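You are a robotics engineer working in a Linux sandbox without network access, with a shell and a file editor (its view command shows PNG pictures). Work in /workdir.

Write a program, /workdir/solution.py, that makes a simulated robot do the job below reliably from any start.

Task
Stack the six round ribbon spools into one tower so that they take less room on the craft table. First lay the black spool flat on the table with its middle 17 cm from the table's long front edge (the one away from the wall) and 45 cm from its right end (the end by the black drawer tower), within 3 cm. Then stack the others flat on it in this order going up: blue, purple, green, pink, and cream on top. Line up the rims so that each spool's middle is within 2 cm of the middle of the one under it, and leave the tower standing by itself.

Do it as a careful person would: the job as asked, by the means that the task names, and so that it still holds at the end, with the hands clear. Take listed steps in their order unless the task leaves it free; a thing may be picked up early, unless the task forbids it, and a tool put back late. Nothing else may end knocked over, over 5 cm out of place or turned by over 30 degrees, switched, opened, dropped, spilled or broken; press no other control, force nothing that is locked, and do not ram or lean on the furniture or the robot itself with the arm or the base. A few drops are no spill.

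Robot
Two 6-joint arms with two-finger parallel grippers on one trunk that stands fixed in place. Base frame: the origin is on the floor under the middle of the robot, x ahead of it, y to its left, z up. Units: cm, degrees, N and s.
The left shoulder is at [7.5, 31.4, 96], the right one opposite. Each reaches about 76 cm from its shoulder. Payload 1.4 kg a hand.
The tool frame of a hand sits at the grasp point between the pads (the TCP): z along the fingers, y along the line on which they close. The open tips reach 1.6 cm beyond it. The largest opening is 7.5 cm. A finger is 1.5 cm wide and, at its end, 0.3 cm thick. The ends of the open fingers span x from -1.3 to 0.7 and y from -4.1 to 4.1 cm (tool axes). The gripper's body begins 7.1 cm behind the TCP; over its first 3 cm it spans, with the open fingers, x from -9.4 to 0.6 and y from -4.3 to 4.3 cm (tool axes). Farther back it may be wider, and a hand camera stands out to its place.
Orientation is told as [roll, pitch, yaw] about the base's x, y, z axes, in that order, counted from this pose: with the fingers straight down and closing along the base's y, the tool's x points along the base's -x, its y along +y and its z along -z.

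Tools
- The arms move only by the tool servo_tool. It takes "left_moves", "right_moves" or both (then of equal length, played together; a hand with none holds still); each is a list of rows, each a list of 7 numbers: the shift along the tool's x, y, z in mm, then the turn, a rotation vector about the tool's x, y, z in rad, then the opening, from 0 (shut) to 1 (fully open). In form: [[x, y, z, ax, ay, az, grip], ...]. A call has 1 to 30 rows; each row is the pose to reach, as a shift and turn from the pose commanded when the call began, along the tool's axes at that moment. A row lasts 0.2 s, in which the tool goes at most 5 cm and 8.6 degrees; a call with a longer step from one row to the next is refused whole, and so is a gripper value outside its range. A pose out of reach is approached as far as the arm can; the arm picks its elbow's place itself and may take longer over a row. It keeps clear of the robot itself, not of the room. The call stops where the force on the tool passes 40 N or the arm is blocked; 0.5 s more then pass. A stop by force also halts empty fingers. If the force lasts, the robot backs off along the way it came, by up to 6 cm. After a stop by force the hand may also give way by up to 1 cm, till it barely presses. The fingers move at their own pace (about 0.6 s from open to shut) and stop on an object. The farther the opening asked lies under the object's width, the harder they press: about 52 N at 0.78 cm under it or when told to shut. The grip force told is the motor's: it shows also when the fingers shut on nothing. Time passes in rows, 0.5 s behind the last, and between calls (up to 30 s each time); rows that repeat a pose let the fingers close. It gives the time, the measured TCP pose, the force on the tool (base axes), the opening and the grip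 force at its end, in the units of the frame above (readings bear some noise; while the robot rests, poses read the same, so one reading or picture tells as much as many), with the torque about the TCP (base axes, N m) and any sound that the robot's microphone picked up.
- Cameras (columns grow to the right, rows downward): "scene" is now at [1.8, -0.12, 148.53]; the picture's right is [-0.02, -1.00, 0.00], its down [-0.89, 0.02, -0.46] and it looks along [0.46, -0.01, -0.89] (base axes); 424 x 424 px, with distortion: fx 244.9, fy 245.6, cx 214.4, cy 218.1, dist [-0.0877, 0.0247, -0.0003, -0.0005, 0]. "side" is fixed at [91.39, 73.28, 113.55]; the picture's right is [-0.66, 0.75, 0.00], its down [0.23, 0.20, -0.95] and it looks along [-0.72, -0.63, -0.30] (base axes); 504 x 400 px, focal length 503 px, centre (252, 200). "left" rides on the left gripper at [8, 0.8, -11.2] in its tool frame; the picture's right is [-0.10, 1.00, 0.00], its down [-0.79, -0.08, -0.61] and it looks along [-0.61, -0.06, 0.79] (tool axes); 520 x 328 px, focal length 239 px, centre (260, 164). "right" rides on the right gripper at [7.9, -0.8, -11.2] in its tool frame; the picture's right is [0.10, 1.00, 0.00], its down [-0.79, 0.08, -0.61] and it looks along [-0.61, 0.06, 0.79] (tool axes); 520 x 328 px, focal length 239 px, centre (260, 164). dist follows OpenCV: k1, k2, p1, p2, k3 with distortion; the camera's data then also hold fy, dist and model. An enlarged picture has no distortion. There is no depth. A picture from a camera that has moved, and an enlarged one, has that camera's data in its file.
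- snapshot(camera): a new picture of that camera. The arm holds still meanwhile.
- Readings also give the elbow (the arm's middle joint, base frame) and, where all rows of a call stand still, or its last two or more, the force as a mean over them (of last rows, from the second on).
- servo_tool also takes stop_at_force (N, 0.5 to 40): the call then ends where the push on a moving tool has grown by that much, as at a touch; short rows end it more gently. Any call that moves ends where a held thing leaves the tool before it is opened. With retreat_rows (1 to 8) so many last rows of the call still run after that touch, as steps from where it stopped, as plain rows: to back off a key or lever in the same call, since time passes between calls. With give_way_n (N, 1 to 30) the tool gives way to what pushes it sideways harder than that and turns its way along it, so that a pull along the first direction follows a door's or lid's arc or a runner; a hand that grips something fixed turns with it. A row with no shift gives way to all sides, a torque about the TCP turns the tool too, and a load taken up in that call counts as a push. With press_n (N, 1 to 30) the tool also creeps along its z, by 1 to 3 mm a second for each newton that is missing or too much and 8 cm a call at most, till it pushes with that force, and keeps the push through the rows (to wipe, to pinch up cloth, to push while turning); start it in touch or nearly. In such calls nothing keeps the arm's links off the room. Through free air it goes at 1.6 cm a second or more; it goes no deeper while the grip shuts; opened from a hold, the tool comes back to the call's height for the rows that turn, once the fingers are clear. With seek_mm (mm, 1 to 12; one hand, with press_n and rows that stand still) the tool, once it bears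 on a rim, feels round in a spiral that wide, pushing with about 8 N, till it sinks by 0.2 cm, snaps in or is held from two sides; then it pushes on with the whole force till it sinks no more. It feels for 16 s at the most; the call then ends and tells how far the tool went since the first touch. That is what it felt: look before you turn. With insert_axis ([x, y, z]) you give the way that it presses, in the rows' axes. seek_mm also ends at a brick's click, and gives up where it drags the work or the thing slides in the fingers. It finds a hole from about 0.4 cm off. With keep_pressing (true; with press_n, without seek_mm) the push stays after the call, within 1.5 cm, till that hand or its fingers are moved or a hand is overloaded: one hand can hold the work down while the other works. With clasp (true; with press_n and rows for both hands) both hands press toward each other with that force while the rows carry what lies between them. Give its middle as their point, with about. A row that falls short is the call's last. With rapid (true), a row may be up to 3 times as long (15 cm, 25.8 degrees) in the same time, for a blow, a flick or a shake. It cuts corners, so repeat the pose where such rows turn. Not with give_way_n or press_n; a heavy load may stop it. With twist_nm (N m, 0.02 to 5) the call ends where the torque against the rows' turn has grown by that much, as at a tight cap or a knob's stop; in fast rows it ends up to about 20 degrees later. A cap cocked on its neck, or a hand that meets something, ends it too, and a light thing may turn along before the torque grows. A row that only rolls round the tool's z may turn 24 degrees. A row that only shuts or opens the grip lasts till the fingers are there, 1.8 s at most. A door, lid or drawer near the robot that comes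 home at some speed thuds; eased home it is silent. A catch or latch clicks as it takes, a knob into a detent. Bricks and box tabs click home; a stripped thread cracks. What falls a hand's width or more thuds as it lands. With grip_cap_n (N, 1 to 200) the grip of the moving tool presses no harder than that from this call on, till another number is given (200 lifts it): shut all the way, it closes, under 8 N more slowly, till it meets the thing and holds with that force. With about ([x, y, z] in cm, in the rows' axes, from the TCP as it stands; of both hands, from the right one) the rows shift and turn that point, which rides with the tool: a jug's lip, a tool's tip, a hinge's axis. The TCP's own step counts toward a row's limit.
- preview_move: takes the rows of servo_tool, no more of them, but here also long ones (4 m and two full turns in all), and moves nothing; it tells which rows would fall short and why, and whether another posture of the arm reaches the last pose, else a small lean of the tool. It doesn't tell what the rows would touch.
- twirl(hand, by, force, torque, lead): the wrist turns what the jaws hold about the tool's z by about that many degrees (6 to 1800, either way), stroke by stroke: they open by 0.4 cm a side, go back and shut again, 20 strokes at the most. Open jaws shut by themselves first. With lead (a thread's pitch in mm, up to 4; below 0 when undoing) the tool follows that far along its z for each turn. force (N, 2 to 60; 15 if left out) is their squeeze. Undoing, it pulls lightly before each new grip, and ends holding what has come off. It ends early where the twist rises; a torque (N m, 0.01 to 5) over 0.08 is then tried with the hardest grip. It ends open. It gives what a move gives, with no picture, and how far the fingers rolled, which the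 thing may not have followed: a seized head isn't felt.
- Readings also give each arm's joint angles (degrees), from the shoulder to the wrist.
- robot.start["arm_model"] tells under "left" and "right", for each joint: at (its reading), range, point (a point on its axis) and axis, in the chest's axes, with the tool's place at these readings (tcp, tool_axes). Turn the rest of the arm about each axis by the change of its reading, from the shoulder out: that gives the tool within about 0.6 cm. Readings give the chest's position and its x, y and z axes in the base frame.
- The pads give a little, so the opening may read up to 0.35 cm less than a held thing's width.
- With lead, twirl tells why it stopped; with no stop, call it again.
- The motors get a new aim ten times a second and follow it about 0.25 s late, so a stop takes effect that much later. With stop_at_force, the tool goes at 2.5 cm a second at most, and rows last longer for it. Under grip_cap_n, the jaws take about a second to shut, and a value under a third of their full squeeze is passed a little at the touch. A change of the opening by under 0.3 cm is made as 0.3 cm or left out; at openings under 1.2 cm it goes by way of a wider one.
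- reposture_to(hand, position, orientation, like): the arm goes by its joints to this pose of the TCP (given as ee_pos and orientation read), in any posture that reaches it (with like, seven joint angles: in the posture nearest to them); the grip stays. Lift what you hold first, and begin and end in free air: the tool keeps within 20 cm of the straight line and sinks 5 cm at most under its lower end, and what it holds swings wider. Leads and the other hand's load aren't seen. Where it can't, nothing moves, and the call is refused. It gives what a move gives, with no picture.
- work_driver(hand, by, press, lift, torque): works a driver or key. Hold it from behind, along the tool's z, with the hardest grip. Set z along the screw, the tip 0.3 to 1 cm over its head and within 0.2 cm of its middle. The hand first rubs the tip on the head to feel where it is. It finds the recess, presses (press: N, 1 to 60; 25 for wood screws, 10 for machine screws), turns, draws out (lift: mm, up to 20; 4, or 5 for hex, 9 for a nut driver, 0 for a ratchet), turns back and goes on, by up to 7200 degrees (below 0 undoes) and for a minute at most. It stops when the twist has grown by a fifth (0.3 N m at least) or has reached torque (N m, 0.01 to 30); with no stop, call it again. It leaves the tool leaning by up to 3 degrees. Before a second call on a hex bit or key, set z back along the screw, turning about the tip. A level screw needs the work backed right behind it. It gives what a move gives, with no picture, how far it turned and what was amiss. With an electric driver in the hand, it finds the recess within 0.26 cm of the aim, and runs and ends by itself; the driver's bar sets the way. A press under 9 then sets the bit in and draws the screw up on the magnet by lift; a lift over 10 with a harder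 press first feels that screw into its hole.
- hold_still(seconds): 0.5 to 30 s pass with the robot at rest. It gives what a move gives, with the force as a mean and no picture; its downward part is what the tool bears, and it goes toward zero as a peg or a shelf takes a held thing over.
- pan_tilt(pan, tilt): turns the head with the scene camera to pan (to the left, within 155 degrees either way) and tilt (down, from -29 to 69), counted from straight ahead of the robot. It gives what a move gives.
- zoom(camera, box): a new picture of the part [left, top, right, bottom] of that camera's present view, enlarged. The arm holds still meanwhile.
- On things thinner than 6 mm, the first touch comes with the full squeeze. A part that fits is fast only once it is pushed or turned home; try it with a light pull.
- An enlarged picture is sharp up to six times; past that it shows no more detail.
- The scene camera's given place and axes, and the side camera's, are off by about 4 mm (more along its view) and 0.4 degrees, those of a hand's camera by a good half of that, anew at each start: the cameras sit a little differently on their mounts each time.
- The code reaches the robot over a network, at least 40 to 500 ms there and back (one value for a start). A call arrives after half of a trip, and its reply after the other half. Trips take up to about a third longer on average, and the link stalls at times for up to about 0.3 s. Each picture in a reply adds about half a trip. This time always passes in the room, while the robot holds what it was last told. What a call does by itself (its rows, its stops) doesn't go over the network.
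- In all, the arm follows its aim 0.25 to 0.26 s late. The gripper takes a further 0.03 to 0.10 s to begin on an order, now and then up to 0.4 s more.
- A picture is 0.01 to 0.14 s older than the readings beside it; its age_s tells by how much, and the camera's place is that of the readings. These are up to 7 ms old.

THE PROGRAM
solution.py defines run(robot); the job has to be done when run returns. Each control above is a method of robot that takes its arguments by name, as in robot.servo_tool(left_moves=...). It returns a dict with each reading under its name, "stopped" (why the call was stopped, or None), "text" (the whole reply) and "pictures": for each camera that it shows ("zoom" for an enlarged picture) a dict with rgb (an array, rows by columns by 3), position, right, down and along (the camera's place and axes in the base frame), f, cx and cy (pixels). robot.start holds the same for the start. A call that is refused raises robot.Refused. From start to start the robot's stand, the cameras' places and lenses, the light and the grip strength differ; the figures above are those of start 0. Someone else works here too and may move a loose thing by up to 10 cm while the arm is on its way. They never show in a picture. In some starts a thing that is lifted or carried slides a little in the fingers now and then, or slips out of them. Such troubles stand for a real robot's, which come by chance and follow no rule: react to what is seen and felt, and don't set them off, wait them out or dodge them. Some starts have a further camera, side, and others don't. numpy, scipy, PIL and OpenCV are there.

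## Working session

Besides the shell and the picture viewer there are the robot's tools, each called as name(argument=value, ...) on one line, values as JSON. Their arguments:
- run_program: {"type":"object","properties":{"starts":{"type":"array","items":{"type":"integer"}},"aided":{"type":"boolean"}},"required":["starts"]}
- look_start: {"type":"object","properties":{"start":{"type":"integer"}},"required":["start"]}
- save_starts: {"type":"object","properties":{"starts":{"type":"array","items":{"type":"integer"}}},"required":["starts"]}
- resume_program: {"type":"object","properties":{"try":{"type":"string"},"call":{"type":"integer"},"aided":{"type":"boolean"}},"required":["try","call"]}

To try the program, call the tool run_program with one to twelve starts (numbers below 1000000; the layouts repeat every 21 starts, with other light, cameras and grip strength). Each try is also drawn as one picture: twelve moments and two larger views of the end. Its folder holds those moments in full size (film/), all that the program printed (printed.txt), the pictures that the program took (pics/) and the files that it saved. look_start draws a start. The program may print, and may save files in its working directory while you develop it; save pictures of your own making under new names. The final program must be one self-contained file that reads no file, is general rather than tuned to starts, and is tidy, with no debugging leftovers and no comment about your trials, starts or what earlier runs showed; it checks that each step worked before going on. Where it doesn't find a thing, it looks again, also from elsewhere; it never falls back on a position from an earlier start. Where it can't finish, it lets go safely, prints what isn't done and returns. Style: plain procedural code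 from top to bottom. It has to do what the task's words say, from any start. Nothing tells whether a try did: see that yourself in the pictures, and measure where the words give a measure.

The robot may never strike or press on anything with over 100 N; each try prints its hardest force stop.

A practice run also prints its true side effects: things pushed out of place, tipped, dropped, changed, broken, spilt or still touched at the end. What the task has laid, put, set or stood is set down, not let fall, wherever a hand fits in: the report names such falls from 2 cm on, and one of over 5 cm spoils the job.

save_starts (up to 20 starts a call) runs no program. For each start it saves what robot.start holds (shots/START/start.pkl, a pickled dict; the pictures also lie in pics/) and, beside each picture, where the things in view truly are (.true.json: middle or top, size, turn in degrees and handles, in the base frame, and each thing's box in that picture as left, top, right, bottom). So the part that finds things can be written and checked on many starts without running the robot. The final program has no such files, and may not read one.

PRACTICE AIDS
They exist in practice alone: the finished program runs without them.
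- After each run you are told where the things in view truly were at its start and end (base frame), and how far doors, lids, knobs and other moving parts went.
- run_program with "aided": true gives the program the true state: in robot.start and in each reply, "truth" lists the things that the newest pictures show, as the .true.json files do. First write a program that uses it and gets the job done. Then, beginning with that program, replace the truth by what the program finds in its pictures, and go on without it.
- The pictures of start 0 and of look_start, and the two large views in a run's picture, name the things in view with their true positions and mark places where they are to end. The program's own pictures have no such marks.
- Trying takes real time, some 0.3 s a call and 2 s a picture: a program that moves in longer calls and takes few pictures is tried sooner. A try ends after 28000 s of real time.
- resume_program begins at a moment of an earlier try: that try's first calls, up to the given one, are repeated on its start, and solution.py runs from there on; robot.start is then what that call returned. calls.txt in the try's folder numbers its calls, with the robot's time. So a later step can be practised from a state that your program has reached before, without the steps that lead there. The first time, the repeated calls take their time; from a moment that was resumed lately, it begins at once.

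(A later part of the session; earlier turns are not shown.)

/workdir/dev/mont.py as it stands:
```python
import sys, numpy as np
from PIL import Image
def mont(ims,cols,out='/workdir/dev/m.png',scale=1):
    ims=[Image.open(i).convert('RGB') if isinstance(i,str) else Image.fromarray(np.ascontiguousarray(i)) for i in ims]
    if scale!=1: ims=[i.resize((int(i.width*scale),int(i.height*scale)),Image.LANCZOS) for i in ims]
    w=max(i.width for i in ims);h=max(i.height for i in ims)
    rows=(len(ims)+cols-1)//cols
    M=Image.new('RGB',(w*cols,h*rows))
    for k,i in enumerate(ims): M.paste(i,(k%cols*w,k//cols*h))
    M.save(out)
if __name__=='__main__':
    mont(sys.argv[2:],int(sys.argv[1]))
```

```bash
cd /workdir && cat src/b_survey.py src/c_arm.py
```

```text
# ---------------------------------------------------------------- the table in a wide picture

def coloured_places(view, names, height):
    """The places at one height over the table that show the colour of one of the named spools."""
    places = grid(np.r_[WORK_AREA, height], (27, 48, 0), (0.35, 0.35, 1))
    return places[face_error(sample(view["colour"], project(view, places)), names) < 0.3]


def find_flat_spools(view, table):
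    """Every level spool whose face shows, by name. Their directions are good, their distances are not."""
    fits = [fit_spool(view, *guess, (0.7, 0.7, 0.7)) for height in table + THICK * np.array([1, 3, 5])
            for guess in guess_spools(view, ORDER, coloured_places(view, ORDER, height), [UP], 9, 2.5)]
    found = []
    for fit in sorted(fits, key=lambda fit: -fit["quality"]):
        angles = [norm(unit(fit["top"] - view["at"]) - unit(other["top"] - view["at"])) for other in found]
        if fit["quality"] > 0.6 and min(angles, default=1) > 0.03:
            found.append(fit)
    errors = np.array([[face_error(fit["colour"], [name]) + 0.3 * (1 - fit["quality"]) for name in ORDER] for fit in found])
    pairs = zip(*linear_sum_assignment(np.minimum(errors, 0.45).reshape(-1, len(ORDER)) ** 2))
    return {ORDER[j]: found[i] for i, j in pairs if errors[i, j] < 0.45}


def edge_strength(view, starts, along, outward, length):
    """The colour step across straight lines that begin at these points, averaged piece by piece."""
    line = starts[:, None] + np.linspace(1, length, 60)[:, None] * along
    sides = []
    for sign in (1, -1):
        pixels = project(view, line + sign * np.array([0.3, 0.55, 0.8])[:, None, None, None] * outward)
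        sides.append((sample(view["colour"], pixels).mean(0), sample(view["free"], pixels).min(0) > 0.99))
    step = (sides[0][0] - sides[1][0]) * (sides[0][1] & sides[1][1])[..., None]
    return np.tanh(norm(step.reshape(len(starts), 10, 6, 3).mean(2) * [0.2, 1, 1]) / 0.2).mean(1)


def find_goal(view, table, spools):
    """The tower's place and the table's axes, from its front edge and right end; None if these don't show."""
    tops = np.array([[*spool["top"][:2], table] for spool in spools.values()])
    middle = tops.mean(0)
    candidates = []
    for angle in np.radians(np.arange(-20, 20.1, 0.5)):
        axes = turn(angle * UP).T
        inward, leftward, _ = axes
        depths = np.arange(((tops - middle) @ inward).min() - 2, STAND_SHADE - middle[0], -0.2)
        widths = np.arange(((tops - middle) @ leftward).min() - 2, -65, -0.2)
        if len(depths) == 0 or len(widths) == 0:
            continue
        start = middle - EDGE_DROP * UP - 25 * leftward
        front = edge_strength(view, start + depths[:, None] * inward, leftward, -inward, 55)
        on_front = middle + depths[front.argmax()] * inward
        end = edge_strength(view, on_front + widths[:, None] * leftward, inward, -leftward, 45)
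        corner = on_front + widths[end.argmax()] * leftward
        candidates.append((front.max(), end.max(), corner + FROM_FRONT * inward + FROM_END * leftward, axes))
    front, end, goal, axes = max(candidates, key=lambda c: c[0] + c[1], default=(0, 0, None, None))
    return (goal, axes) if min(front, end) > 0.45 else (None, None)


def find_bare_spots(view, goal, axes):
    """Places between the tower's row and the front edge where the picture shows nothing on the table."""
    spots = goal + grid(np.array([-4.0, 0.0, 0.0]), (7.5, 33, 0), (2.5, 3, 1)) @ axes
    patch = grid(np.zeros(3), (5, 5, 0), (0.5, 0.5, 1))
    colours = sample(view["colour"], project(view, spots[:, None] + patch[norm(patch) <= 5]))
    return spots[norm((colours - np.median(colours, axis=1, keepdims=True)) * FACE_WEIGHTS).max(1) < 0.42]


# ---------------------------------------------------------------- moving and looking

SHOULDERS = {"left": np.array([6.0, 30.0, 96.0]), "right": np.array([6.0, -30.0, 96.0])}
WRIST = np.array([-4.35, 0.0, -24.0])  # in the tool frame
FINGERS_DOWN = np.diag([-1.0, 1.0, -1.0])
GRIP_POINT = np.array([-0.25, 0.0, 0.35])  # where the middle of a held spool's face belongs, in the tool frame
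GRIP_FORCE = 25
TOUCH_FORCE = 6.0  # an upward force beyond what the joints' friction shows
REACH = 50.0  # from the shoulder to the wrist
WIDE, CLOSE = (100, 0, 420, 202), (130, 45, 390, 209)  # parts of a hand camera's view


def tool_axes(yaw, tilt):
    """The tool's axes with its fingers tilted forward and heading that way."""
    return Rotation.from_euler("yz", [-tilt, yaw], degrees=True).as_matrix() @ FINGERS_DOWN


def read_pose(readings, hand):
    axes = Rotation.from_euler("xyz", readings[hand + "_orientation"], degrees=True).as_matrix() @ FINGERS_DOWN
    return np.array(readings[hand + "_ee_pos"], float), axes


def new_hand(start, hand):
    """What is known and learnt about a hand: its camera's mount, and how it is skewed from its readings."""
    tcp, axes = read_pose(start, hand)
    view = make_view(start["pictures"][hand])
    return {"camera_at": (view["at"] - tcp) @ axes, "camera_axes": view["axes"] @ axes, "mounts": [],
            "skew": np.eye(3), "skew_terms": [], "grip": 1.0}


def hand_pose(job, hand):
    tcp, axes = read_pose(job["readings"], hand)
    return tcp, axes @ job[hand]["skew"]


def grip_width(job, hand):
    return job["readings"][hand + "_grip_width"]


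def servo(job, hand, rows, **options):
    rows = [[*map(float, row), job[hand]["grip"]] for row in rows]
    try:
        job["readings"] = job["robot"].servo_tool(**{hand + "_moves": rows}, **options)
    except job["robot"].Refused:
        return False
    return not job["readings"]["stopped"]


def move(job, hand, poses, step=3.0):
    """Takes the TCP through these (place, axes) poses. False if something stopped it."""
    while poses:
        tcp, read_axes = read_pose(job["readings"], hand)
        axes = read_axes @ job[hand]["skew"]
        rows = [np.zeros(6)]
        while poses and len(rows) <= 30:
            aim = np.r_[(poses[0][0] - tcp) @ read_axes * 10,
                        job[hand]["skew"] @ Rotation.from_matrix(axes.T @ poses[0][1]).as_rotvec()]
            gap = aim - rows[-1]
            count = max(int(np.ceil(max(norm(gap[:3]) / (10 * step), norm(gap[3:]) / 0.11))), 1)
            rows += list(rows[-1] + gap * np.arange(1, count + 1)[:, None] / count)
            if len(rows) <= 31:
                poses = poses[1:]
        if not servo(job, hand, rows[1:31]):
            return False
    return True


def settle(job, hand, place, axes, within, tries=5):
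    """Moves gently to a pose and makes up for the joints' friction, till it is within (ahead, aside, up) of it.

    False if something stops the hand or bears it up on the way."""
    aside = axes[:, 1]
    frame = np.array([np.cross(aside, UP), aside, UP])
    for _ in range(tries):
        if not move(job, hand, [(place, axes)], step=1.0):
            return False
        error = frame @ (hand_pose(job, hand)[0] - place)
        if np.all(abs(error) <= within):
            break
        if error[2] > 0.4 and job["readings"][hand + "_contact_force"][2] > TOUCH_FORCE:
            return False
    return True


def set_grip(job, hand, opening):
    job[hand]["grip"] = opening
    servo(job, hand, [np.zeros(6)] * 2, grip_cap_n=GRIP_FORCE)


def stretch(hand, place, axes):
    """How far the wrist is from the shoulder with the TCP in this pose."""
    wrist = place + axes @ WRIST - SHOULDERS[hand]
    return np.hypot(norm(wrist[:2]) - 2, wrist[2])


def within_reach(hand, place, axes):
    """The place, drawn in toward the shoulder as far as the arm needs."""
    inward = unit((SHOULDERS[hand] - place) * [1, 1, 0])
    steps = [step for step in np.arange(0, 15, 0.5) if stretch(hand, place + step * inward, axes) < REACH]
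    return place + min(steps, default=0) * inward


def park(job, hand):
    """Lifts the hand and takes it aside, out of the head's view of the table."""
    side = np.sign(SHOULDERS[hand][1])
    place = np.array([29.0, 46.0 * side, 100.0])
    for _ in range(3):
        tcp, axes = hand_pose(job, hand)
        risen = within_reach(hand, np.r_[tcp[:2], max(tcp[2], job["table"] + 17)], axes)
        if norm(tcp - place) < 3 or move(job, hand, [(risen, axes), (place, tool_axes(35 * side, 15))], step=4.0):
            return


def let_go(job, hand):
    """Opens the hand, draws the fingers straight out and parks it."""
    if job[hand]["grip"] < 1:
        set_grip(job, hand, 1.0)
    tcp, axes = hand_pose(job, hand)
    move(job, hand, [(tcp - 4 * axes[:, 2], axes)], step=1.0)
    park(job, hand)


def zoom_box(picture, middle, half_width):
    height, width = picture["rgb"].shape[:2]
    half = np.minimum(half_width, width / 2) * np.array([1, height / width])
    middle = np.clip(middle, half, [width, height] - half)
    return [int(round(v)) for v in (*(middle - half), *(middle + half))]


def head_look(job, place, half_size):
    """An enlarged head picture of the surroundings of a place."""
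    camera = job["head"]
    box = zoom_box(job["robot"].start["pictures"]["scene"], project(camera, place),
                   half_size * camera["f"] / norm(place - camera["at"]))
    return make_view(job["robot"].zoom(camera="scene", box=box)["pictures"]["zoom"], job["cast"])


def look_over_table(job, aim):
    """A head picture of the whole working area, taken at this pan and tilt."""
    if job["aim"] != aim:
        job["readings"] = job["robot"].pan_tilt(pan=aim[0], tilt=aim[1])
        job["aim"], job["head"] = aim, make_view(job["robot"].snapshot(camera="scene")["pictures"]["scene"])
    return head_look(job, np.r_[WORK_AREA, job["table"]], 50)


def hand_look(job, hand, box):
    """A hand picture with its camera in the tool frame; open fingers in it refine the camera's mount."""
    state, width = job[hand], grip_width(job, hand)
    view = make_view(job["robot"].zoom(camera=hand, box=list(box))["pictures"]["zoom"], job["cast"] * [0, 1, 1])
    u, _, vt = np.linalg.svd(view["axes"].T @ state["camera_axes"])
    view["read_axes"] = u @ vt
    view["tcp"] = view["at"] - view["read_axes"] @ state["camera_at"]
    view["at"], view["axes"] = state["camera_at"], state["camera_axes"]
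    if state["grip"] == 1 and len(state["mounts"]) < 15:
        state["mounts"].append(fit_mount(view, width))
    if state["mounts"]:
        best = max(quality for _, quality in state["mounts"])
        view["at"] = view["at"] + np.median([shift for shift, quality in state["mounts"] if quality > best - 0.1], axis=0)
    mask_fingers(view, width)
    return view


def in_base(job, hand, view):
    """The same hand picture with its camera in the base frame."""
    axes = view["read_axes"] @ job[hand]["skew"]
    return {**view, "at": view["tcp"] + axes @ view["at"], "axes": view["axes"] @ axes.T}


def sight_spool(job, hand, view, name, expected, half, tip=8.0):
    """The named spool in a hand picture, in the base frame and in the tool frame, or None."""
    places = grid(expected["top"], half, (0.3, 0.3, 0.5))
    spool = find_spool(in_base(job, hand, view), [name], places, [expected["normal"]], tip, doubt=0.25)
    if spool:
        axes = view["read_axes"] @ job[hand]["skew"]
        spool.update(tcp=view["tcp"], read_axes=view["read_axes"],
                     tool_top=(spool["top"] - view["tcp"]) @ axes, tool_normal=spool["normal"] @ axes)
    return spool


def learn_skew(job, hand, spool, before, flat):
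    """Refines the hand's skew: a flat spool faces up, and a spool stays put while the hand moves."""
    def terms(sighting, vector):
        return sighting["read_axes"] @ vector, sighting["read_axes"] @ np.cross(np.eye(3), vector).T

    state = job[hand]
    if flat:
        normal, slopes = terms(spool, spool["tool_normal"])
        state["skew_terms"].append((slopes / 0.015, (UP - normal) / 0.015))
    if before and norm(spool["top"] - before["top"]) < 1.2:
        (now, now_slopes), (then, then_slopes) = terms(spool, spool["tool_top"]), terms(before, before["tool_top"])
        state["skew_terms"].append(((now_slopes - then_slopes)[:2] / 0.1,
                                    (before["tcp"] + then - spool["tcp"] - now)[:2] / 0.1))
    slopes, errors = zip((np.eye(3) / 0.06, np.zeros(3)), *state["skew_terms"][-14:])
    state["skew"] = turn(np.linalg.lstsq(np.vstack(slopes), np.concatenate(errors), rcond=None)[0])
    axes = spool["read_axes"] @ state["skew"]
    spool.update(top=spool["tcp"] + axes @ spool["tool_top"], normal=axes @ spool["tool_normal"])
```

```bash
cd /workdir && cat src/d_job.py src/e_run.py
```

```text
# ---------------------------------------------------------------- planning a transfer

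# The hand's stations on its way to a grasp and to a release: how far behind and above the spool.
APPROACH = [(6.5, 7.0), (3.6, 2.6), (2.8, 0.1), (0.0, 0.0)]
LOWERING = [(0.0, 4.3), (0.0, 1.0), (0.0, 0.0)]

# Half of the open gripper with its camera, as balls in the tool frame: x, y, z, radius.
GRIPPER = np.array([[-0.9, 3.95, 1.2, 0.35], [0.4, 3.95, 1.3, 0.35], [-1.8, 4.2, -1.0, 0.5], [0.1, 4.2, -1.0, 0.5],
                    [-3.3, 4.6, -3.5, 0.9], [-0.3, 4.6, -3.5, 0.9], [-5.0, 4.6, -6.0, 1.3], [-0.6, 4.6, -6.0, 1.3],
                    [-8.0, 2.5, -8.5, 1.8], [3.5, 0.8, -11.5, 2.5], [8.5, 0.8, -12.0, 2.8], [-4.3, 0.0, -16.0, 5.0]])


def heading(hand, place):
    return np.degrees(np.arctan2(*(place - SHOULDERS[hand])[1::-1]))


def highest_point(spool):
    return spool["top"][2] + RADIUS * norm(spool["normal"][:2])


def grasp_pose(spool, yaw, tilt, behind=0.0, above=0.0):
    level = turn(swing(UP, spool["normal"]))
    axes = level @ tool_axes(yaw, tilt)
    offset = level @ turn(np.radians(yaw) * UP) @ [-behind, 0, above]
    return spool["top"] + offset - axes @ GRIP_POINT, axes


def clearances(job, name, poses):
    """The gaps between the parts of the gripper in these poses and the table or the other spools."""
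    balls = np.vstack([GRIPPER, GRIPPER * [1, -1, 1, 1]])
    middles = np.array([place + balls[:, :3] @ axes.T for place, axes in poses])
    gaps = middles[..., 2] - job["table"]
    for other, spool in job["spools"].items():
        if other != name:
            gaps = np.minimum(gaps, np.maximum(apart(middles, spool["top"]) - RADIUS, middles[..., 2] - highest_point(spool)))
    return (gaps - balls[:, 3]).min(0)


def hidden_share(job, hand, name, spool, poses):
    """The largest share of a spool's rim that higher spools hide from the hand's camera in these poses."""
    cameras = np.array([place + axes @ job[hand]["camera_at"] for place, axes in poses])[:, None]
    rays = spool["top"] - THICK / 2 * UP + RADIUS * ring(UP, 16) - cameras
    hidden = np.zeros(rays.shape[:2], bool)
    for other, upper in job["spools"].items():
        if other != name and upper["top"][2] > spool["top"][2] + THICK / 2:
            hidden |= apart(cameras + rays * (upper["top"][2] - cameras[..., 2:]) / rays[..., 2:], upper["top"]) < RADIUS
    return hidden.mean(1).max()


def best_yaw(job, hand, name, spool, tilt, stations, failed=()):
    """The cost of the best heading for the hand at a spool, and that heading."""
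    options = [(np.inf, 0.0)]
    for offset in range(-45, 46, 15):
        yaw = heading(hand, spool["top"]) + offset
        poses = [grasp_pose(spool, yaw, tilt, *station) for station in stations]
        reach = max(stretch(hand, *pose) for pose in poses)
        if reach > REACH:
            continue
        gaps = clearances(job, name, poses)
        hidden = hidden_share(job, hand, name, spool, poses)
        if gaps.min() > -0.3 and hidden < 0.35:
            again = sum(1 + (abs(plan["pick_yaw"] - yaw) < 8) for plan in failed if plan["hand"] == hand)
            tight = (np.maximum(1.2 - gaps, 0) ** 2).sum() + 0.3 * max(reach - 47, 0) ** 2
            options.append((tight + (offset / 35) ** 2 + 12 * hidden + again, yaw))
    return min(options)


def plan_transfer(job, name, spool, top):
    """The hand, tilt and headings that best take a spool to where its face is at top; None if there are none."""
    failed = [plan for plan in job["failed"] if norm(plan["from"] - spool["top"]) < 1]
    plans = []
    for hand in SHOULDERS:
        for tilt in range(4, 41, 4):
            put_cost, put_yaw = best_yaw(job, hand, name, {"top": top, "normal": UP}, tilt, LOWERING)
            if put_cost < np.inf:
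                pick_cost, pick_yaw = best_yaw(job, hand, name, spool, tilt, APPROACH, failed)
                plans.append({"name": name, "top": top, "hand": hand, "tilt": tilt, "from": spool["top"],
                              "pick_yaw": pick_yaw, "put_yaw": put_yaw, "cost": pick_cost + put_cost + ((tilt - 22) / 12) ** 2})
    return min([plan for plan in plans if plan["cost"] < np.inf], key=lambda plan: plan["cost"], default=None)


# ---------------------------------------------------------------- picking and placing

def holding(job, hand):
    return job[hand]["grip"] == 0 and 6.2 < grip_width(job, hand) < 7.4


def pick(job, plan):
    """Steers the open fingers round the spool and shuts them. Gives the spool as held, or None."""
    hand, name, spool = plan["hand"], plan["name"], job["spools"][plan["name"]]
    flat = spool["flat"]
    place, axes = grasp_pose(spool, plan["pick_yaw"], plan["tilt"], *APPROACH[0])
    above = within_reach(hand, np.r_[place[:2], max(place[2], job["table"] + 16)], axes)
    if not move(job, hand, [(above, axes), (place, axes)]):
        return None
    before = None
    for stage, station in enumerate(APPROACH[1:] + APPROACH[-1:] * 3):
        view = hand_look(job, hand, WIDE if stage == 0 else CLOSE)
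        spool = sight_spool(job, hand, view, name, spool, (3, 3, 2.5) if stage == 0 else (1.5, 1.5, 1))
        if not spool:
            return None
        learn_skew(job, hand, spool, before if stage < 3 else None, flat)
        before = spool
        error = (spool["tool_top"] - GRIP_POINT) @ hand_pose(job, hand)[1].T
        if stage >= 3 and norm(error[:2]) < 0.4 and abs(error[2]) < 0.3:
            set_grip(job, hand, 0.0)
            return spool if holding(job, hand) else None
        place, axes = grasp_pose(spool, plan["pick_yaw"], plan["tilt"], *station)
        if not settle(job, hand, place, axes, [(0.5, 0.2, 0.4), (0.4, 0.08, 0.2), (0.25, 0.15, 0.2)][min(stage, 2)]):
            return None
    return None


def sight_held(job, hand, name, held, view):
    axes = view["read_axes"] @ job[hand]["skew"]
    expected = {"top": view["tcp"] + axes @ held["tool_top"], "normal": axes @ held["tool_normal"]}
    return sight_spool(job, hand, view, name, expected, (1.5, 1.5, 1))


def mask_held(view, held):
    rim = held["tool_top"] + (RADIUS + 0.15) * ring(held["tool_normal"], 36)
    outline = project(view, np.vstack([rim, rim - THICK * held["tool_normal"]]))
    cv2.fillConvexPoly(view["free"], cv2.convexHull(outline.round().astype(np.int32)), 0)


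def held_pose(held, plan, top):
    """The hand's pose that has the held spool as level as it can, with its face at this place."""
    axes = tool_axes(plan["put_yaw"], plan["tilt"])
    levelling = swing(axes @ held["tool_normal"], UP)
    axes = turn(levelling * min(np.radians(12) / max(norm(levelling), 1e-9), 1)) @ axes
    sag = RADIUS * norm((axes @ held["tool_normal"])[:2])
    return top + sag * UP - axes @ held["tool_top"], axes


def carry(job, hand, name, place, axes):
    """Lifts the held spool over all others and brings the hand to a pose."""
    tcp, held_axes = hand_pose(job, hand)
    highest = max([job["table"]] + [highest_point(spool) for other, spool in job["spools"].items() if other != name])
    height = max(place[2], tcp[2] + 3, highest + THICK + 3.5)
    poses = [(within_reach(hand, np.r_[tcp[:2], height], held_axes), held_axes),
             (within_reach(hand, np.r_[place[:2], height], axes), axes), (place, axes)]
    lifted = settle(job, hand, tcp + 3 * UP, held_axes, (1.5, 1.5, 1.0), tries=3) and holding(job, hand)
    return lifted and move(job, hand, poses, step=2.0) and holding(job, hand)


def place_taken(view, name, top):
    """Whether a hand picture shows another spool where this one is to lie."""
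    places = grid(top, (2 * RADIUS + 1, 2 * RADIUS + 1, 0.6), (0.4, 0.4, 0.6))
    others = [other for other in ORDER if other != name]
    spool = find_spool(view, others, places[apart(places, top) < 2 * RADIUS + 0.8], [UP], tip=3.0)
    return bool(spool) and apart(spool["top"], top) < 2 * RADIUS + 0.8


def put(job, plan, held, top):
    """Brings the held spool down on the table, or on the spool that the plan names. True once it rests there."""
    hand, name = plan["hand"], plan["name"]
    hover = held_pose(held, plan, top + LOWERING[0][1] * UP)
    if not (carry(job, hand, name, *hover) and settle(job, hand, *hover, (0.8, 0.8, 0.5))):
        return False
    view = hand_look(job, hand, WIDE)
    held = sight_held(job, hand, name, held, view)
    if not held:
        return False
    mask_held(view, held)
    if plan["under"]:
        under = sight_spool(job, hand, view, plan["under"], {"top": top - THICK * UP, "normal": UP}, (3, 3, 1), tip=1.5)
        if not under:
            return False
        top = under["top"] + THICK * UP
    elif place_taken(in_base(job, hand, view), name, top):
        return False
    if not settle(job, hand, *held_pose(held, plan, top + LOWERING[1][1] * UP), (0.2, 0.15, 0.4)):
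        return False
    held = sight_held(job, hand, name, held, hand_look(job, hand, CLOSE))
    if not held:
        return False
    place, axes = held_pose(held, plan, top - 0.1 * UP)
    settle(job, hand, place, axes, (0.4, 0.3, 0.2), tries=2)
    return hand_pose(job, hand)[0][2] < place[2] + 0.8


def transfer(job, plan):
    """Picks a spool, sets it down and parks the hand. A spool that can't be set down goes back to its place."""
    hand, name = plan["hand"], plan["name"]
    held = pick(job, plan)
    grasp = hand_pose(job, hand)
    # Head and hand disagree a little on where things are; the grasp tells by how much.
    done = held and put(job, plan, held, plan["top"] + np.clip(held["top"] - plan["from"], [-2, -2, -4], [2, 2, 4]))
    if not done:
        job["failed"].append(plan)
        if holding(job, hand):
            carry(job, hand, name, grasp[0] + 2 * UP, grasp[1])
            settle(job, hand, *grasp, (0.4, 0.3, 0.3), tries=3)
    let_go(job, hand)
    job["spools"][name] = {"top": plan["top" if done else "from"], "normal": UP, "flat": False}


# ---------------------------------------------------------------- keeping track of the spools

HEAD_AIMS = [(-2, 58), (18, 52), (-22, 52), (-2, 68)]


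def missing(job):
    return [name for name in ORDER if name not in job["spools"]]


def covered(job, spool, within):
    """Whether another spool rests on this one, with its middle within that distance."""
    return any(apart(other["top"], spool["top"]) < within and 0.3 < other["top"][2] - spool["top"][2] < 1.5 * THICK
               for other in job["spools"].values())


def close_look(job, name, place):
    """The named spool in an enlarged head picture toward a place, at any height and lean, or None."""
    view = head_look(job, place, 13)
    best = None
    for normals in ([UP], ANY_LEAN[1:]):
        for height in job["table"] + THICK * np.arange(len(ORDER) + 1):
            places = grid(on_ray(view, place, height), (1.3, 1.3, 0), (0.3, 0.3, 1))
            spool = find_spool(view, [name], places, normals)
            if spool and (not best or spool["quality"] > best["quality"]):
                best = spool
        if best and best["quality"] > 0.8:
            break
    for _ in range(2 if best else 0):
        best = fit_spool(view, best["top"], best["normal"], (3, 3, 3))
    return best


def levelled(job, spool):
    """The spool's record. One that lies flat is a whole number of layers over the table."""
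    if lean(spool["normal"]) > 5:
        return {"top": spool["top"], "normal": spool["normal"], "flat": False}
    layers = max(round((spool["top"][2] - job["table"]) / THICK), 1)
    return {"top": on_ray(job["head"], spool["top"], job["table"] + layers * THICK), "normal": UP, "flat": True}


def measure_table(job):
    """Finds the light's cast from the spools' colours, the table's height from their size, and the tower's place."""
    for aim in HEAD_AIMS:
        view = look_over_table(job, aim)
        rough = find_flat_spools(view, USUAL_TABLE)
        if rough:
            job["cast"] = job["cast"] + np.median([spool["colour"] - FACES[name] for name, spool in rough.items()], axis=0)
        spools = {name: spool for name in rough if (spool := close_look(job, name, rough[name]["top"]))}
        if len(spools) >= 3:
            job["table"] = np.median([spool["top"][2] for spool in spools.values()]) - THICK
            job["spools"] = {name: levelled(job, spool) for name, spool in spools.items()}
            job["goal"], job["table_axes"] = find_goal(view, job["table"], job["spools"])
            if job["goal"] is not None:
                return True
    return False


def search_by_head(job, view, name, rough, last):
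    """A spool's record from a head picture, given its rough find in it and its last record. None if it isn't found."""
    if last and last["flat"]:
        unmoved = rough and norm(on_ray(view, rough["top"], last["top"][2]) - last["top"]) < 0.5
        if unmoved or covered(job, last, RADIUS):
            return last
    for hint in filter(None, (rough, last)):
        if spool := close_look(job, name, hint["top"]):
            return levelled(job, spool)
    if last and covered(job, last, 2 * RADIUS):
        return last
    leaning = find_spool(view, [name], coloured_places(view, [name], job["table"] + 1.5 * THICK), ANY_LEAN)
    spool = leaning and close_look(job, name, leaning["top"])
    return spool and levelled(job, spool)


def search_by_hand(job, hand):
    """Looks across the table from one side for the spools that are missing."""
    side = np.sign(SHOULDERS[hand][1])
    axes = tool_axes(-55 * side, 0)
    move(job, hand, [(within_reach(hand, job["goal"] + [-5, 25 * side, 20], axes), axes)])
    view = in_base(job, hand, hand_look(job, hand, WIDE))
    height = job["table"] + THICK
    for name in missing(job):
        if spool := find_spool(view, [name], coloured_places(view, [name], height), ANY_LEAN):
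            job["spools"][name] = {"top": on_ray(view, spool["top"], height), "normal": spool["normal"], "flat": False}
    park(job, hand)


def survey(job):
    """Finds all spools anew, upper ones first: with the head from several aims, then with the hands."""
    last, job["spools"] = job["spools"], {}
    names = sorted(ORDER, key=lambda name: (last[name]["flat"], -last[name]["top"][2]) if name in last else (False, 0))
    for aim in HEAD_AIMS:
        view = look_over_table(job, aim)
        rough = find_flat_spools(view, job["table"])
        if aim == HEAD_AIMS[0]:
            job["bare"] = find_bare_spots(view, job["goal"], job["table_axes"])
        for name in sorted(missing(job), key=names.index):
            if spool := search_by_head(job, view, name, rough.get(name), last.get(name)):
                job["spools"][name] = spool
        if not missing(job):
            return
    for hand in SHOULDERS:
        if missing(job):
            search_by_hand(job, hand)


# ---------------------------------------------------------------- the job

MOST_TRANSFERS = 30


def tower_tops(job):
    """The table's place for the tower, and the faces of the spools that lie on it as they should."""
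    tops = [job["goal"]]
    for name in ORDER:
        spool = job["spools"].get(name)
        if not spool or not spool["flat"] or norm(spool["top"] - tops[-1] - THICK * UP) > 1.2:
            break
        tops.append(spool["top"])
    return tops


def plan_aside(job, name):
    """The best transfer of a spool to a free spot from which it can reach the tower later, or None."""
    spool, plans = job["spools"][name], []
    for spot in sorted(job["bare"] + THICK * UP, key=lambda spot: apart(spot, job["goal"])):
        room = min(apart(spot, other["top"]) for other in job["spools"].values())
        if len(plans) < 6 and room > 10.5 and apart(spot, job["goal"]) > 13:
            there = plan_transfer(job, name, spool, spot)
            onward = there and plan_transfer(job, name, {"top": spot, "normal": UP}, job["goal"] + len(ORDER) * THICK * UP)
            if onward:
                plans.append({**there, "under": None, "cost": there["cost"] + onward["cost"]})
    return min(plans, key=lambda plan: plan["cost"], default=None)


def clear_away(job, names):
    """A plan that sets aside the first of these spools that can be taken, or None."""
    plans = (plan_aside(job, name) for name in names if not covered(job, job["spools"][name], 2 * RADIUS))
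    return next(filter(None, plans), None)


def next_step(job, tops):
    """The transfer to make next, or None: what is in the way goes aside, then the next spool goes on the tower."""
    count = len(tops) - 1
    name, under = ORDER[count], ORDER[count - 1] if count else None
    loose = {other: job["spools"][other] for other in ORDER[count:] if other in job["spools"]}
    near = [other for other in loose if apart(loose[other]["top"], tops[-1]) < 9.5]
    raised = [other for other in loose if highest_point(loose[other]) > job["table"] + 1.5 * THICK]
    taken = any(apart(loose[other]["top"], tops[-1]) < 2 * RADIUS - 0.4 for other in near if under or other != name)
    # A spool close behind the tower can be taken only once the tower is lower.
    last_resort = [under] if under and near else []
    if taken or set(near + raised) - {name}:
        in_the_way = sorted(set(near + raised), key=lambda other: (-highest_point(loose[other]), -ORDER.index(other)))
        plan = clear_away(job, in_the_way + last_resort)
        if plan or taken:
            return plan
    if name not in loose:
        return None
    if plan := plan_transfer(job, name, loose[name], tops[-1] + THICK * UP):
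        return {**plan, "under": under}
    gaps = {other: apart(spool["top"], loose[name]["top"]) for other, spool in loose.items()}
    return clear_away(job, sorted((other for other in loose if gaps[other] < 12), key=gaps.get) + last_resort)


def run(robot):
    job = {"robot": robot, "readings": robot.start, "aim": None, "cast": np.zeros(3), "table": USUAL_TABLE,
           "spools": {}, "failed": []}
    for hand in SHOULDERS:
        job[hand] = new_hand(robot.start, hand)
        park(job, hand)
    if not measure_table(job):
        print("Nothing is stacked: the spools or the table's edges were not found.")
        return
    for transfers in range(MOST_TRANSFERS + 1):
        survey(job)
        tops = tower_tops(job)
        left_over = ORDER[len(tops) - 1:]
        if not left_over:
            print("The tower stands.")
            return
        plan = next_step(job, tops)
        if not plan or transfers == MOST_TRANSFERS:
            break
        transfer(job, plan)
    print("Not stacked:", ", ".join(left_over))
```

```bash
cd /workdir && ls runs | tail -30 && cat dev/tr.sh && dev/tr.sh runs/016_start56 36 92 200 2>&1 | head -90
```

```text
013_start48
013_start49
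013_start50
013_start51
014_start32
014_start33
014_start34
014_start35
014_start36
014_start37
014_start40
014_start47
015_start38
015_start39
015_start47
015_start52
015_start53
015_start54
016_start55
016_start56
016_start57
016_start58
016_start59
016_start60
016_start61
016_start62
016_start63
016_start64
016_start65
016_start66
#!/bin/sh
# usage: tr.sh RUN FROM TO
awk -v a=$2 -v b=$3 '/^  #[0-9]+/{n=substr($1,2)+0} n>=a&&n<=b' /workdir/runs/$1/trace.txt | grep -v "fit_mount\|^ settle" | cut -c1-${4:-200}
awk: fatal: cannot open file `/workdir/runs/runs/016_start56/trace.txt' for reading: No such file or directory
```

```bash
cd /workdir && ls runs/016_start56 runs/016_start56/film && cat dev/harness.py && cat dev/pic.py
```

```text
runs/016_start56:
calls.txt
film
film.png
finds.pkl
pics
printed.txt
solution.py
trace.txt

runs/016_start56/film:
00_0s.png
01_12s.png
02_37s.png
03_58s.png
04_79s.png
05_106s.png
06_124s.png
07_155s.png
08_183s.png
09_214s.png
10_267s.png
11_298s.png


# ======== practice harness ========
import traceback as _tb, json as _json
np.set_printoptions(precision=2, suppress=True, linewidth=220)
_F=open('trace.txt','w'); _N=[0]; _T=[0.0]
def _w(*a): print(*a,file=_F); _F.flush()
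class _R:
    def __init__(s,r): s._r=r; s.start=r.start; s.Refused=r.Refused
    def __getattr__(s,n):
        f=getattr(s._r,n)
        def g(**k):
            r=f(**k); _N[0]+=1; _T[0]=r.get('time',_T[0])
            if n=='servo_tool':
                h='left' if 'left_moves' in k else 'right'; rows=k[h+'_moves']
                _w(f"  #{_N[0]} {_T[0]} {h[0]} n={len(rows)} last={np.array(rows[-1][:3])/10} g={rows[-1][6]} pos={r[h+'_ee_pos']} ori={r[h+'_orientation']} F={r[h+'_contact_force']} w={r[h+'_grip_width']} gf={r[h+'_grasp_force']} q4={r[h+'_joint angles'][3]}", r['stopped'] or '',
                   [l for l in r['text'].split('\n') if not l.startswith(('time','left_','right_','chest','head','left joints','right joints','truth'))] or '')
            else:
                _w(f"  #{_N[0]} {n} {k}")
                if isinstance(r.get('truth'),list): _TR[0]=[(t['centre'],t['tilt']) for t in r['truth'] if t['name']=='ribbon spool']; _w('     truth',[(t['centre'],t['tilt']) for t in r['truth'] if t['name']=='ribbon spool'])
            return r
        return g
def _short(v):
        if 'robot' in v: return 'job'
        if 'free' in v: return 'view'
        if 'normal' in v: return f"<top {v['top']} lean {lean(v['normal']):.1f}"+(f" q {v['quality']:.2f}" if 'quality' in v else '')+(f" tool {v['tool_top']} n {v['tool_normal']}" if 'tool_top' in v else '')+(f" col {v['colour']}" if 'colour' in v and _COL else '')+'>'
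        return '{'+', '.join(f'{k}:{_short(x)}' for k,x in v.items())+'}'
    if isinstance(v,np.ndarray): return str(v) if v.ndim==1 else 'R'
    if isinstance(v,(tuple,list)): return '('+', '.join(_short(x) for x in v)+')'
    if isinstance(v,(float,np.floating)): return f'{v:.2f}'
    return str(v)
_COL=False; _CAST=[np.zeros(3)]
def _wrap(n,pre,args=True):
    f=globals()[n]
    def g(*a,**k):
        s=', '.join(_short(x) for x in a if _short(x) not in('job','view')) if args else ''
        if pre: _w(f'>{n}({s})')
        r=f(*a,**k)
        if n=='survey': r2=a[0]['spools']; _w('<survey',r,_short(r2),a[0]['table'],a[0]['cast']); _CAST[0]=a[0]['cast']; return r
        _w(f'<{n}' if pre else f' {n}({s})','=',_short(r),*([np.degrees(Rotation.from_matrix(a[0][a[1]]['skew']).as_rotvec())] if n=='learn_skew' else []))
        return r
    globals()[n]=g
for _n in ('pick','put','survey','search_by_hand','measure_table'):
    if _n in globals(): _wrap(_n,True)
for _n in ('sight_spool','learn_skew','fit_mount','find_flat_spools','find_goal','close_look','place_taken','plan_aside'):
    if _n in globals(): _wrap(_n,False,False)
for _n in ('settle','next_step'):
    if _n in globals(): _wrap(_n,False,_n=='settle')
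import pickle as _pk
_D=[]; _TR=[None]; _PIC=[0]
_fs=find_spool
def find_spool(view,*a,**k):
    r=_fs(view,*a,**k)
    _D.append(dict(call=_N[0],view={x:(np.packbits(v>0) if x=='free' else v) for x,v in view.items() if x not in('rgb','colour')},args=a,kw=k,res=r and dict(r),truth=_TR[0],cast=_CAST[0]))
    return r
_run=run
def run(robot):
    try: _run(_R(robot))
    except Exception as e: _w(_tb.format_exc()); print('CRASH',repr(e))
    _pk.dump(_D,open('finds.pkl','wb'))
import sys,re,glob
sys.path.insert(0,'/workdir/dev')
def picmap(run):
    calls=[int(m.group(1)) for l in open(f'/workdir/runs/{run}/trace.txt') if (m:=re.match(r'  #(\d+) (zoom|snapshot)',l))]
    files=[f for f in sorted(glob.glob(f'/workdir/runs/{run}/pics/*.png'),key=lambda f:int(f.split('/')[-1].split('_')[0])) if not f.split('/')[-1].startswith('000')]
    return dict(zip(calls,files))
if __name__=='__main__':
    import subprocess
    fs=[]
    for a in sys.argv[2:]:
        r,cs=a.split(':'); m=picmap(r); fs+=[m[int(c)] for c in cs.split(',')]
    subprocess.run(['python3','/workdir/dev/mont.py',sys.argv[1],*fs])
```

```bash
cd /workdir && dev/tr.sh 016_start56 44 92 230 2>&1 | head -110; cat runs/016_start56/printed.txt
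```

```text
  #44 zoom {'camera': 'left', 'box': [130, 45, 390, 209]}
 sight_spool() = <top [52.19 -4.5  76.7 ] lean 0.5 q 0.98 tool [-1.86  0.36  4.27] n [-0.48 -0.   -0.88]>
 learn_skew() = None [-1.51 -2.05 -0.77]
  #45 63.1 l n=3 last=[0.72 0.43 2.46] g=1.0 pos=[49.73, -2.51, 77.0] ori=[-1.6, -26.1, -37.7] F=[1.0, -1.2, 0.7] w=7.49 gf=0.0 q4=67.2  
  #46 zoom {'camera': 'left', 'box': [130, 45, 390, 209]}
 sight_spool() = <top [52.25 -4.48 76.75] lean 0.3 q 0.99 tool [-2.69 -0.1   1.75] n [-0.47 -0.   -0.88]>
 learn_skew() = None [-1.48 -2.05 -0.59]
  #47 64.8 l n=3 last=[-2.5   0.    1.29] g=1.0 pos=[52.05, -4.16, 77.0] ori=[-1.6, -26.2, -37.7] F=[-12.0, 7.6, 1.3] w=7.49 gf=0.1 q4=51.2  
  #48 zoom {'camera': 'left', 'box': [130, 45, 390, 209]}
 sight_spool() = <top [52.19 -4.64 76.74] lean 0.3 q 1.00 tool [-0.21 -0.23  0.44] n [-0.47 -0.   -0.88]>
 learn_skew() = None [-1.47 -2.05 -0.5 ]
  #49 66.8 l n=2 last=[0. 0. 0.] g=0.0 pos=[52.14, -4.25, 76.97] ori=[-1.7, -26.2, -37.8] F=[-5.7, 4.1, 0.8] w=6.93 gf=21.0 q4=50.3  
<pick = <top [52.19 -4.64 76.74] lean 0.3 q 1.00 tool [-0.21 -0.23  0.44] n [-0.47 -0.   -0.88]>
>put({name:blue, top:[48.93  7.76 78.4 ], hand:left, tilt:28, from:[51.54 -4.63 76.6 ], pick_yaw:-37.25, put_yaw:-27.39, cost:3.70, under:black}, <top [52.19 -4.64 76.74] lean 0.3 q 1.00 tool [-0.21 -0.23  0.44] n [-0.47 -0.   -0.
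  #50 68.2 l n=4 last=[-1.32 -0.08 -2.69] g=0.0 pos=[51.5, -3.8, 77.94] ori=[-1.8, -23.9, -37.7] F=[-0.8, 1.0, -3.2] w=6.93 gf=20.4 q4=48.0  
  #51 69.6 l n=3 last=[-1.54 -0.01 -1.54] g=0.0 pos=[52.31, -4.33, 80.29] ori=[-1.6, -26.5, -37.8] F=[-4.3, 2.7, -1.6] w=6.93 gf=20.4 q4=46.7  
  #52 72.5 l n=10 last=[ 7.66  7.83 -7.22] g=0.0 pos=[50.13, 5.87, 83.49] ori=[-1.6, -27.0, -29.6] F=[-1.4, 0.8, -1.0] w=4.12 gf=0.1 q4=82.0 stopped in row 8 (left hand): the held thing left the tool; the commanded pose is now the
<put = False
  #53 73.7 l n=2 last=[0. 0. 0.] g=1.0 pos=[50.15, 5.96, 83.51] ori=[-1.6, -27.0, -29.6] F=[-0.8, 0.3, -0.6] w=7.49 gf=0.0 q4=82.0  
  #54 75.2 l n=4 last=[ 0.14 -0.1  -4.  ] g=1.0 pos=[48.64, 6.83, 86.5] ori=[-1.6, -27.0, -29.5] F=[4.8, -1.8, -0.7] w=7.49 gf=0.1 q4=85.1  
  #55 78.6 l n=14 last=[ 26.29  23.61 -29.22] g=1.0 pos=[28.72, 46.17, 100.62] ori=[-1.2, -13.1, 34.6] F=[-3.9, -4.5, -4.4] w=7.49 gf=0.1 q4=98.6  
>survey()
  #56 zoom {'camera': 'scene', 'box': [92, 104, 328, 339]}
 find_flat_spools() = {cream:<top [40.44 19.34 76.71] lean 0.4 q 0.94>, pink:<top [40.46 -4.65 76.76] lean 0.1 q 0.90>, green:<top [ 42.39 -16.58  76.85] lean 0.9 q 0.88>, purple:<top [38.48  7.34 76.63] lean 1.2 q 0.88>, black:<t
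  #57 zoom {'camera': 'scene', 'box': [173, 181, 234, 242]}
 close_look() = <top [50.69  2.18 77.54] lean 18.5 q 0.97>
  #58 zoom {'camera': 'scene', 'box': [125, 151, 182, 208]}
 close_look() = None
  #59 zoom {'camera': 'scene', 'box': [161, 185, 222, 246]}
 close_look() = <top [49.    7.84 76.43] lean 0.7 q 0.79>
<survey None {blue:<top [50.69  2.18 77.54] lean 18.5>, black:<top [48.89  7.82 76.6 ] lean 0.0>, purple:<top [38.55  7.34 76.6 ] lean 0.0>, green:<top [ 42.61 -16.65  76.6 ] lean 0.0>, pink:<top [40.56 -4.66 76.6 ] lean 0.0>, cre
 plan_aside() = {name:blue, top:[52.45 22.75 76.6 ], hand:left, tilt:32, from:[50.69  2.18 77.54], pick_yaw:-46.91, put_yaw:-8.87, cost:4.88, under:None}
 next_step() = {name:blue, top:[52.45 22.75 76.6 ], hand:left, tilt:32, from:[50.69  2.18 77.54], pick_yaw:-46.91, put_yaw:-8.87, cost:4.88, under:None}
>pick({name:blue, top:[52.45 22.75 76.6 ], hand:left, tilt:32, from:[50.69  2.18 77.54], pick_yaw:-46.91, put_yaw:-8.87, cost:4.88, under:None})
  #60 100.2 l n=18 last=[ 11.49 -44.15  12.88] g=1.0 pos=[47.06, 4.71, 87.38] ori=[5.4, -13.5, -49.6] F=[-0.6, 0.5, 1.3] w=7.49 gf=0.0 q4=62.6  
  #61 zoom {'camera': 'left', 'box': [100, 0, 420, 202]}
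 sight_spool() = <top [51.12  2.23 77.89] lean 17.6 q 0.98 tool [-1.81  0.21 10.48] n [-0.53  0.01 -0.85]>
 learn_skew() = None [-1.47 -2.05 -0.5 ]
  #62 102.6 l n=6 last=[-0.12  0.43  5.98] g=1.0 pos=[48.47, 4.11, 81.11] ori=[4.8, -12.6, -50.2] F=[-0.7, -0.6, 1.0] w=7.49 gf=0.0 q4=61.6  
  #63 103.4 l n=1 last=[-0.24  0.35 -0.48] g=1.0 pos=[48.74, 4.3, 81.32] ori=[4.8, -12.8, -49.8] F=[-3.0, 1.1, 0.4] w=7.49 gf=0.1 q4=61.1  
  #64 zoom {'camera': 'left', 'box': [130, 45, 390, 209]}
 sight_spool() = <top [51.2   2.34 78.  ] lean 18.4 q 0.81 tool [-2.13  0.19  4.05] n [-0.54  0.   -0.84]>
 learn_skew() = None [-1.78 -2.02 -1.05]
  #65 105.0 l n=3 last=[0.35 0.26 2.11] g=1.0 pos=[49.24, 4.33, 79.73] ori=[4.8, -12.9, -50.1] F=[-2.7, 0.5, 0.4] w=7.49 gf=0.0 q4=60.8  
  #66 105.9 l n=1 last=[ 0.29 -0.01  0.46] g=1.0 pos=[49.13, 4.48, 78.94] ori=[4.1, -12.1, -50.4] F=[-8.5, 4.7, 1.0] w=7.49 gf=0.1 q4=60.2  
  #67 106.7 l n=1 last=[-0.06  0.04 -0.26] g=1.0 pos=[49.15, 4.53, 78.97] ori=[4.1, -12.2, -50.1] F=[-1.2, -0.9, 1.0] w=7.49 gf=0.0 q4=60.3  
  #68 107.5 l n=1 last=[-0.08 -0.01 -0.23] g=1.0 pos=[49.08, 4.56, 78.96] ori=[4.1, -12.0, -50.1] F=[-2.1, 0.5, 0.6] w=7.49 gf=0.1 q4=60.3  
  #69 108.4 l n=1 last=[-0.15  0.02 -0.23] g=1.0 pos=[49.07, 4.51, 79.02] ori=[4.1, -11.9, -50.2] F=[-3.0, 1.2, -1.3] w=7.49 gf=0.1 q4=60.1  
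  #70 zoom {'camera': 'left', 'box': [130, 45, 390, 209]}
 sight_spool() = <top [51.21  2.29 78.03] lean 18.6 q 0.87 tool [-2.74  0.03  1.74] n [-0.53 -0.   -0.85]>
 learn_skew() = None [-1.74 -2.04 -1.01]
  #71 110.0 l n=3 last=[-2.54  0.09  1.27] g=1.0 pos=[51.48, 2.64, 79.15] ori=[5.0, -13.0, -50.2] F=[5.6, -2.5, 0.4] w=7.49 gf=0.1 q4=43.2  
  #72 110.8 l n=1 last=[ 0.42 -0.54  0.72] g=1.0 pos=[51.2, 2.5, 78.8] ori=[4.8, -12.7, -50.2] F=[2.2, 0.4, 3.1] w=7.49 gf=0.0 q4=43.9  
  #73 111.6 l n=1 last=[ 0.26 -0.21  0.43] g=1.0 pos=[50.66, 2.62, 77.84] ori=[4.5, -11.3, -50.2] F=[-7.7, 5.3, -0.5] w=7.49 gf=0.3 q4=43.9  
  #74 112.5 l n=1 last=[-0.36  0.2  -0.39] g=1.0 pos=[50.78, 2.43, 78.01] ori=[4.4, -11.7, -49.9] F=[-7.7, 5.6, 0.8] w=7.49 gf=0.1 q4=43.2  
  #75 113.3 l n=1 last=[-0.11  0.22 -0.26] g=1.0 pos=[50.95, 2.48, 77.91] ori=[4.6, -12.1, -49.8] F=[-3.1, 2.1, 0.5] w=7.49 gf=0.0 q4=44.0  
  #76 zoom {'camera': 'left', 'box': [130, 45, 390, 209]}
 sight_spool() = <top [51.5   2.02 77.91] lean 16.2 q 0.78 tool [-0.67  0.1   0.2 ] n [-0.5   0.01 -0.87]>
 learn_skew() = None [-1.74 -2.04 -1.01]
  #77 115.0 l n=2 last=[0. 0. 0.] g=0.0 pos=[50.79, 2.38, 77.98] ori=[4.3, -12.1, -50.2] F=[3.0, -1.6, -0.8] w=7.13 gf=25.8 q4=44.3  
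<pick = <top [51.5   2.02 77.91] lean 16.2 q 0.78 tool [-0.67  0.1   0.2 ] n [-0.5   0.01 -0.87]>
>put({name:blue, top:[52.45 22.75 76.6 ], hand:left, tilt:32, from:[50.69  2.18 77.54], pick_yaw:-46.91, put_yaw:-8.87, cost:4.88, under:None}, <top [51.5   2.02 77.91] lean 16.2 q 0.78 tool [-0.67  0.1   0.2 ] n [-0.5   0.01 -0.8
  #78 116.3 l n=3 last=[-0.63  0.22 -2.93] g=0.0 pos=[50.54, 2.64, 79.68] ori=[3.9, -10.9, -50.1] F=[-5.7, 3.9, -2.1] w=7.13 gf=25.3 q4=40.5  
  #79 117.5 l n=2 last=[-0.6   0.11 -1.2 ] g=0.0 pos=[50.93, 2.32, 81.54] ori=[4.5, -12.8, -50.2] F=[10.9, -7.1, -0.1] w=7.13 gf=25.5 q4=40.6  
  #80 120.8 l n=13 last=[14.26 14.42 -1.68] g=0.0 pos=[52.82, 22.45, 81.88] ori=[-0.5, -27.9, -10.5] F=[3.1, -0.7, -0.3] w=7.13 gf=25.3 q4=95.1  
  #81 121.6 l n=1 last=[0.6  0.11 0.54] g=0.0 pos=[52.72, 22.55, 81.41] ori=[-0.4, -28.4, -10.3] F=[4.9, -1.1, -0.3] w=7.13 gf=25.7 q4=96.6  
  #82 zoom {'camera': 'left', 'box': [100, 0, 420, 202]}
 sight_spool() = <top [53.72 22.35 81.38] lean 1.8 q 0.75 tool [-0.91  0.01  0.54] n [-0.48  0.01 -0.88]>
 place_taken() = False
  #83 123.7 l n=4 last=[2.08 0.12 2.73] g=0.0 pos=[52.25, 22.65, 78.17] ori=[-0.4, -27.0, -10.3] F=[-2.1, -1.1, 1.4] w=7.1 gf=24.9 q4=98.1  
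  #84 zoom {'camera': 'left', 'box': [130, 45, 390, 209]}
 sight_spool() = <top [53.03 22.5  78.4 ] lean 2.4 q 0.93 tool [-0.78  0.01  0.19] n [-0.52  0.01 -0.85]>
  #85 125.2 l n=2 last=[0.49 0.11 1.48] g=0.0 pos=[52.52, 22.66, 76.75] ori=[-0.7, -29.1, -10.2] F=[-0.5, -0.8, 1.5] w=7.1 gf=24.7 q4=100.6  
<put = True
  #86 126.2 l n=2 last=[0. 0. 0.] g=1.0 pos=[52.47, 22.67, 76.6] ori=[-0.6, -29.3, -10.2] F=[1.6, -0.1, 1.7] w=7.49 gf=0.1 q4=101.1  
  #87 127.7 l n=4 last=[ 0.14 -0.12 -4.  ] g=1.0 pos=[50.46, 23.05, 79.23] ori=[-0.6, -29.0, -10.1] F=[4.0, -1.1, -2.5] w=7.49 gf=0.0 q4=106.0  
  #88 130.9 l n=13 last=[ 11.93  18.51 -30.56] g=1.0 pos=[28.87, 46.03, 99.96] ori=[-1.4, -12.3, 33.9] F=[-0.9, -2.1, -3.0] w=7.49 gf=0.1 q4=99.3  
>survey()
  #89 zoom {'camera': 'scene', 'box': [92, 104, 328, 339]}
 find_flat_spools() = {black:<top [48.79  7.82 76.66] lean 0.3 q 0.96>, blue:<top [52.75 22.76 76.7 ] lean 0.3 q 0.95>, cream:<top [40.44 19.34 76.72] lean 0.4 q 0.94>, pink:<top [40.47 -4.65 76.75] lean 0.2 q 0.91>, purple:<top [
  #90 zoom {'camera': 'scene', 'box': [128, 180, 186, 238]}
 close_look() = <top [53.05 22.91 76.29] lean 0.5 q 1.00>
<survey None {blue:<top [52.83 22.81 76.6 ] lean 0.0>, black:<top [48.89  7.82 76.6 ] lean 0.0>, purple:<top [38.55  7.34 76.6 ] lean 0.0>, green:<top [ 42.61 -16.65  76.6 ] lean 0.0>, pink:<top [40.56 -4.66 76.6 ] lean 0.0>, crea
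 next_step() = {name:blue, top:[48.89  7.82 78.4 ], hand:left, tilt:24, from:[52.83 22.81 76.6 ], pick_yaw:-8.73, put_yaw:-27.34, cost:3.42, under:black}
>pick({name:blue, top:[48.89  7.82 78.4 ], hand:left, tilt:24, from:[52.83 22.81 76.6 ], pick_yaw:-8.73, put_yaw:-27.34, cost:3.42, under:black})
  #91 136.6 l n=13 last=[  1.6  -27.58  16.85] g=1.0 pos=[46.25, 24.0, 85.01] ori=[-1.0, -23.1, -9.9] F=[0.2, 1.4, 1.8] w=7.49 gf=0.1 q4=106.2  
  #92 zoom {'camera': 'left', 'box': [100, 0, 420, 202]}
 sight_spool() = <top [53.56 22.75 76.32] lean 0.8 q 0.99 tool [-3.03 -0.19 11.02] n [-0.41  0.   -0.91]>
 learn_skew() = None [-1.73 -1.94 -0.94]
The tower stands.
```

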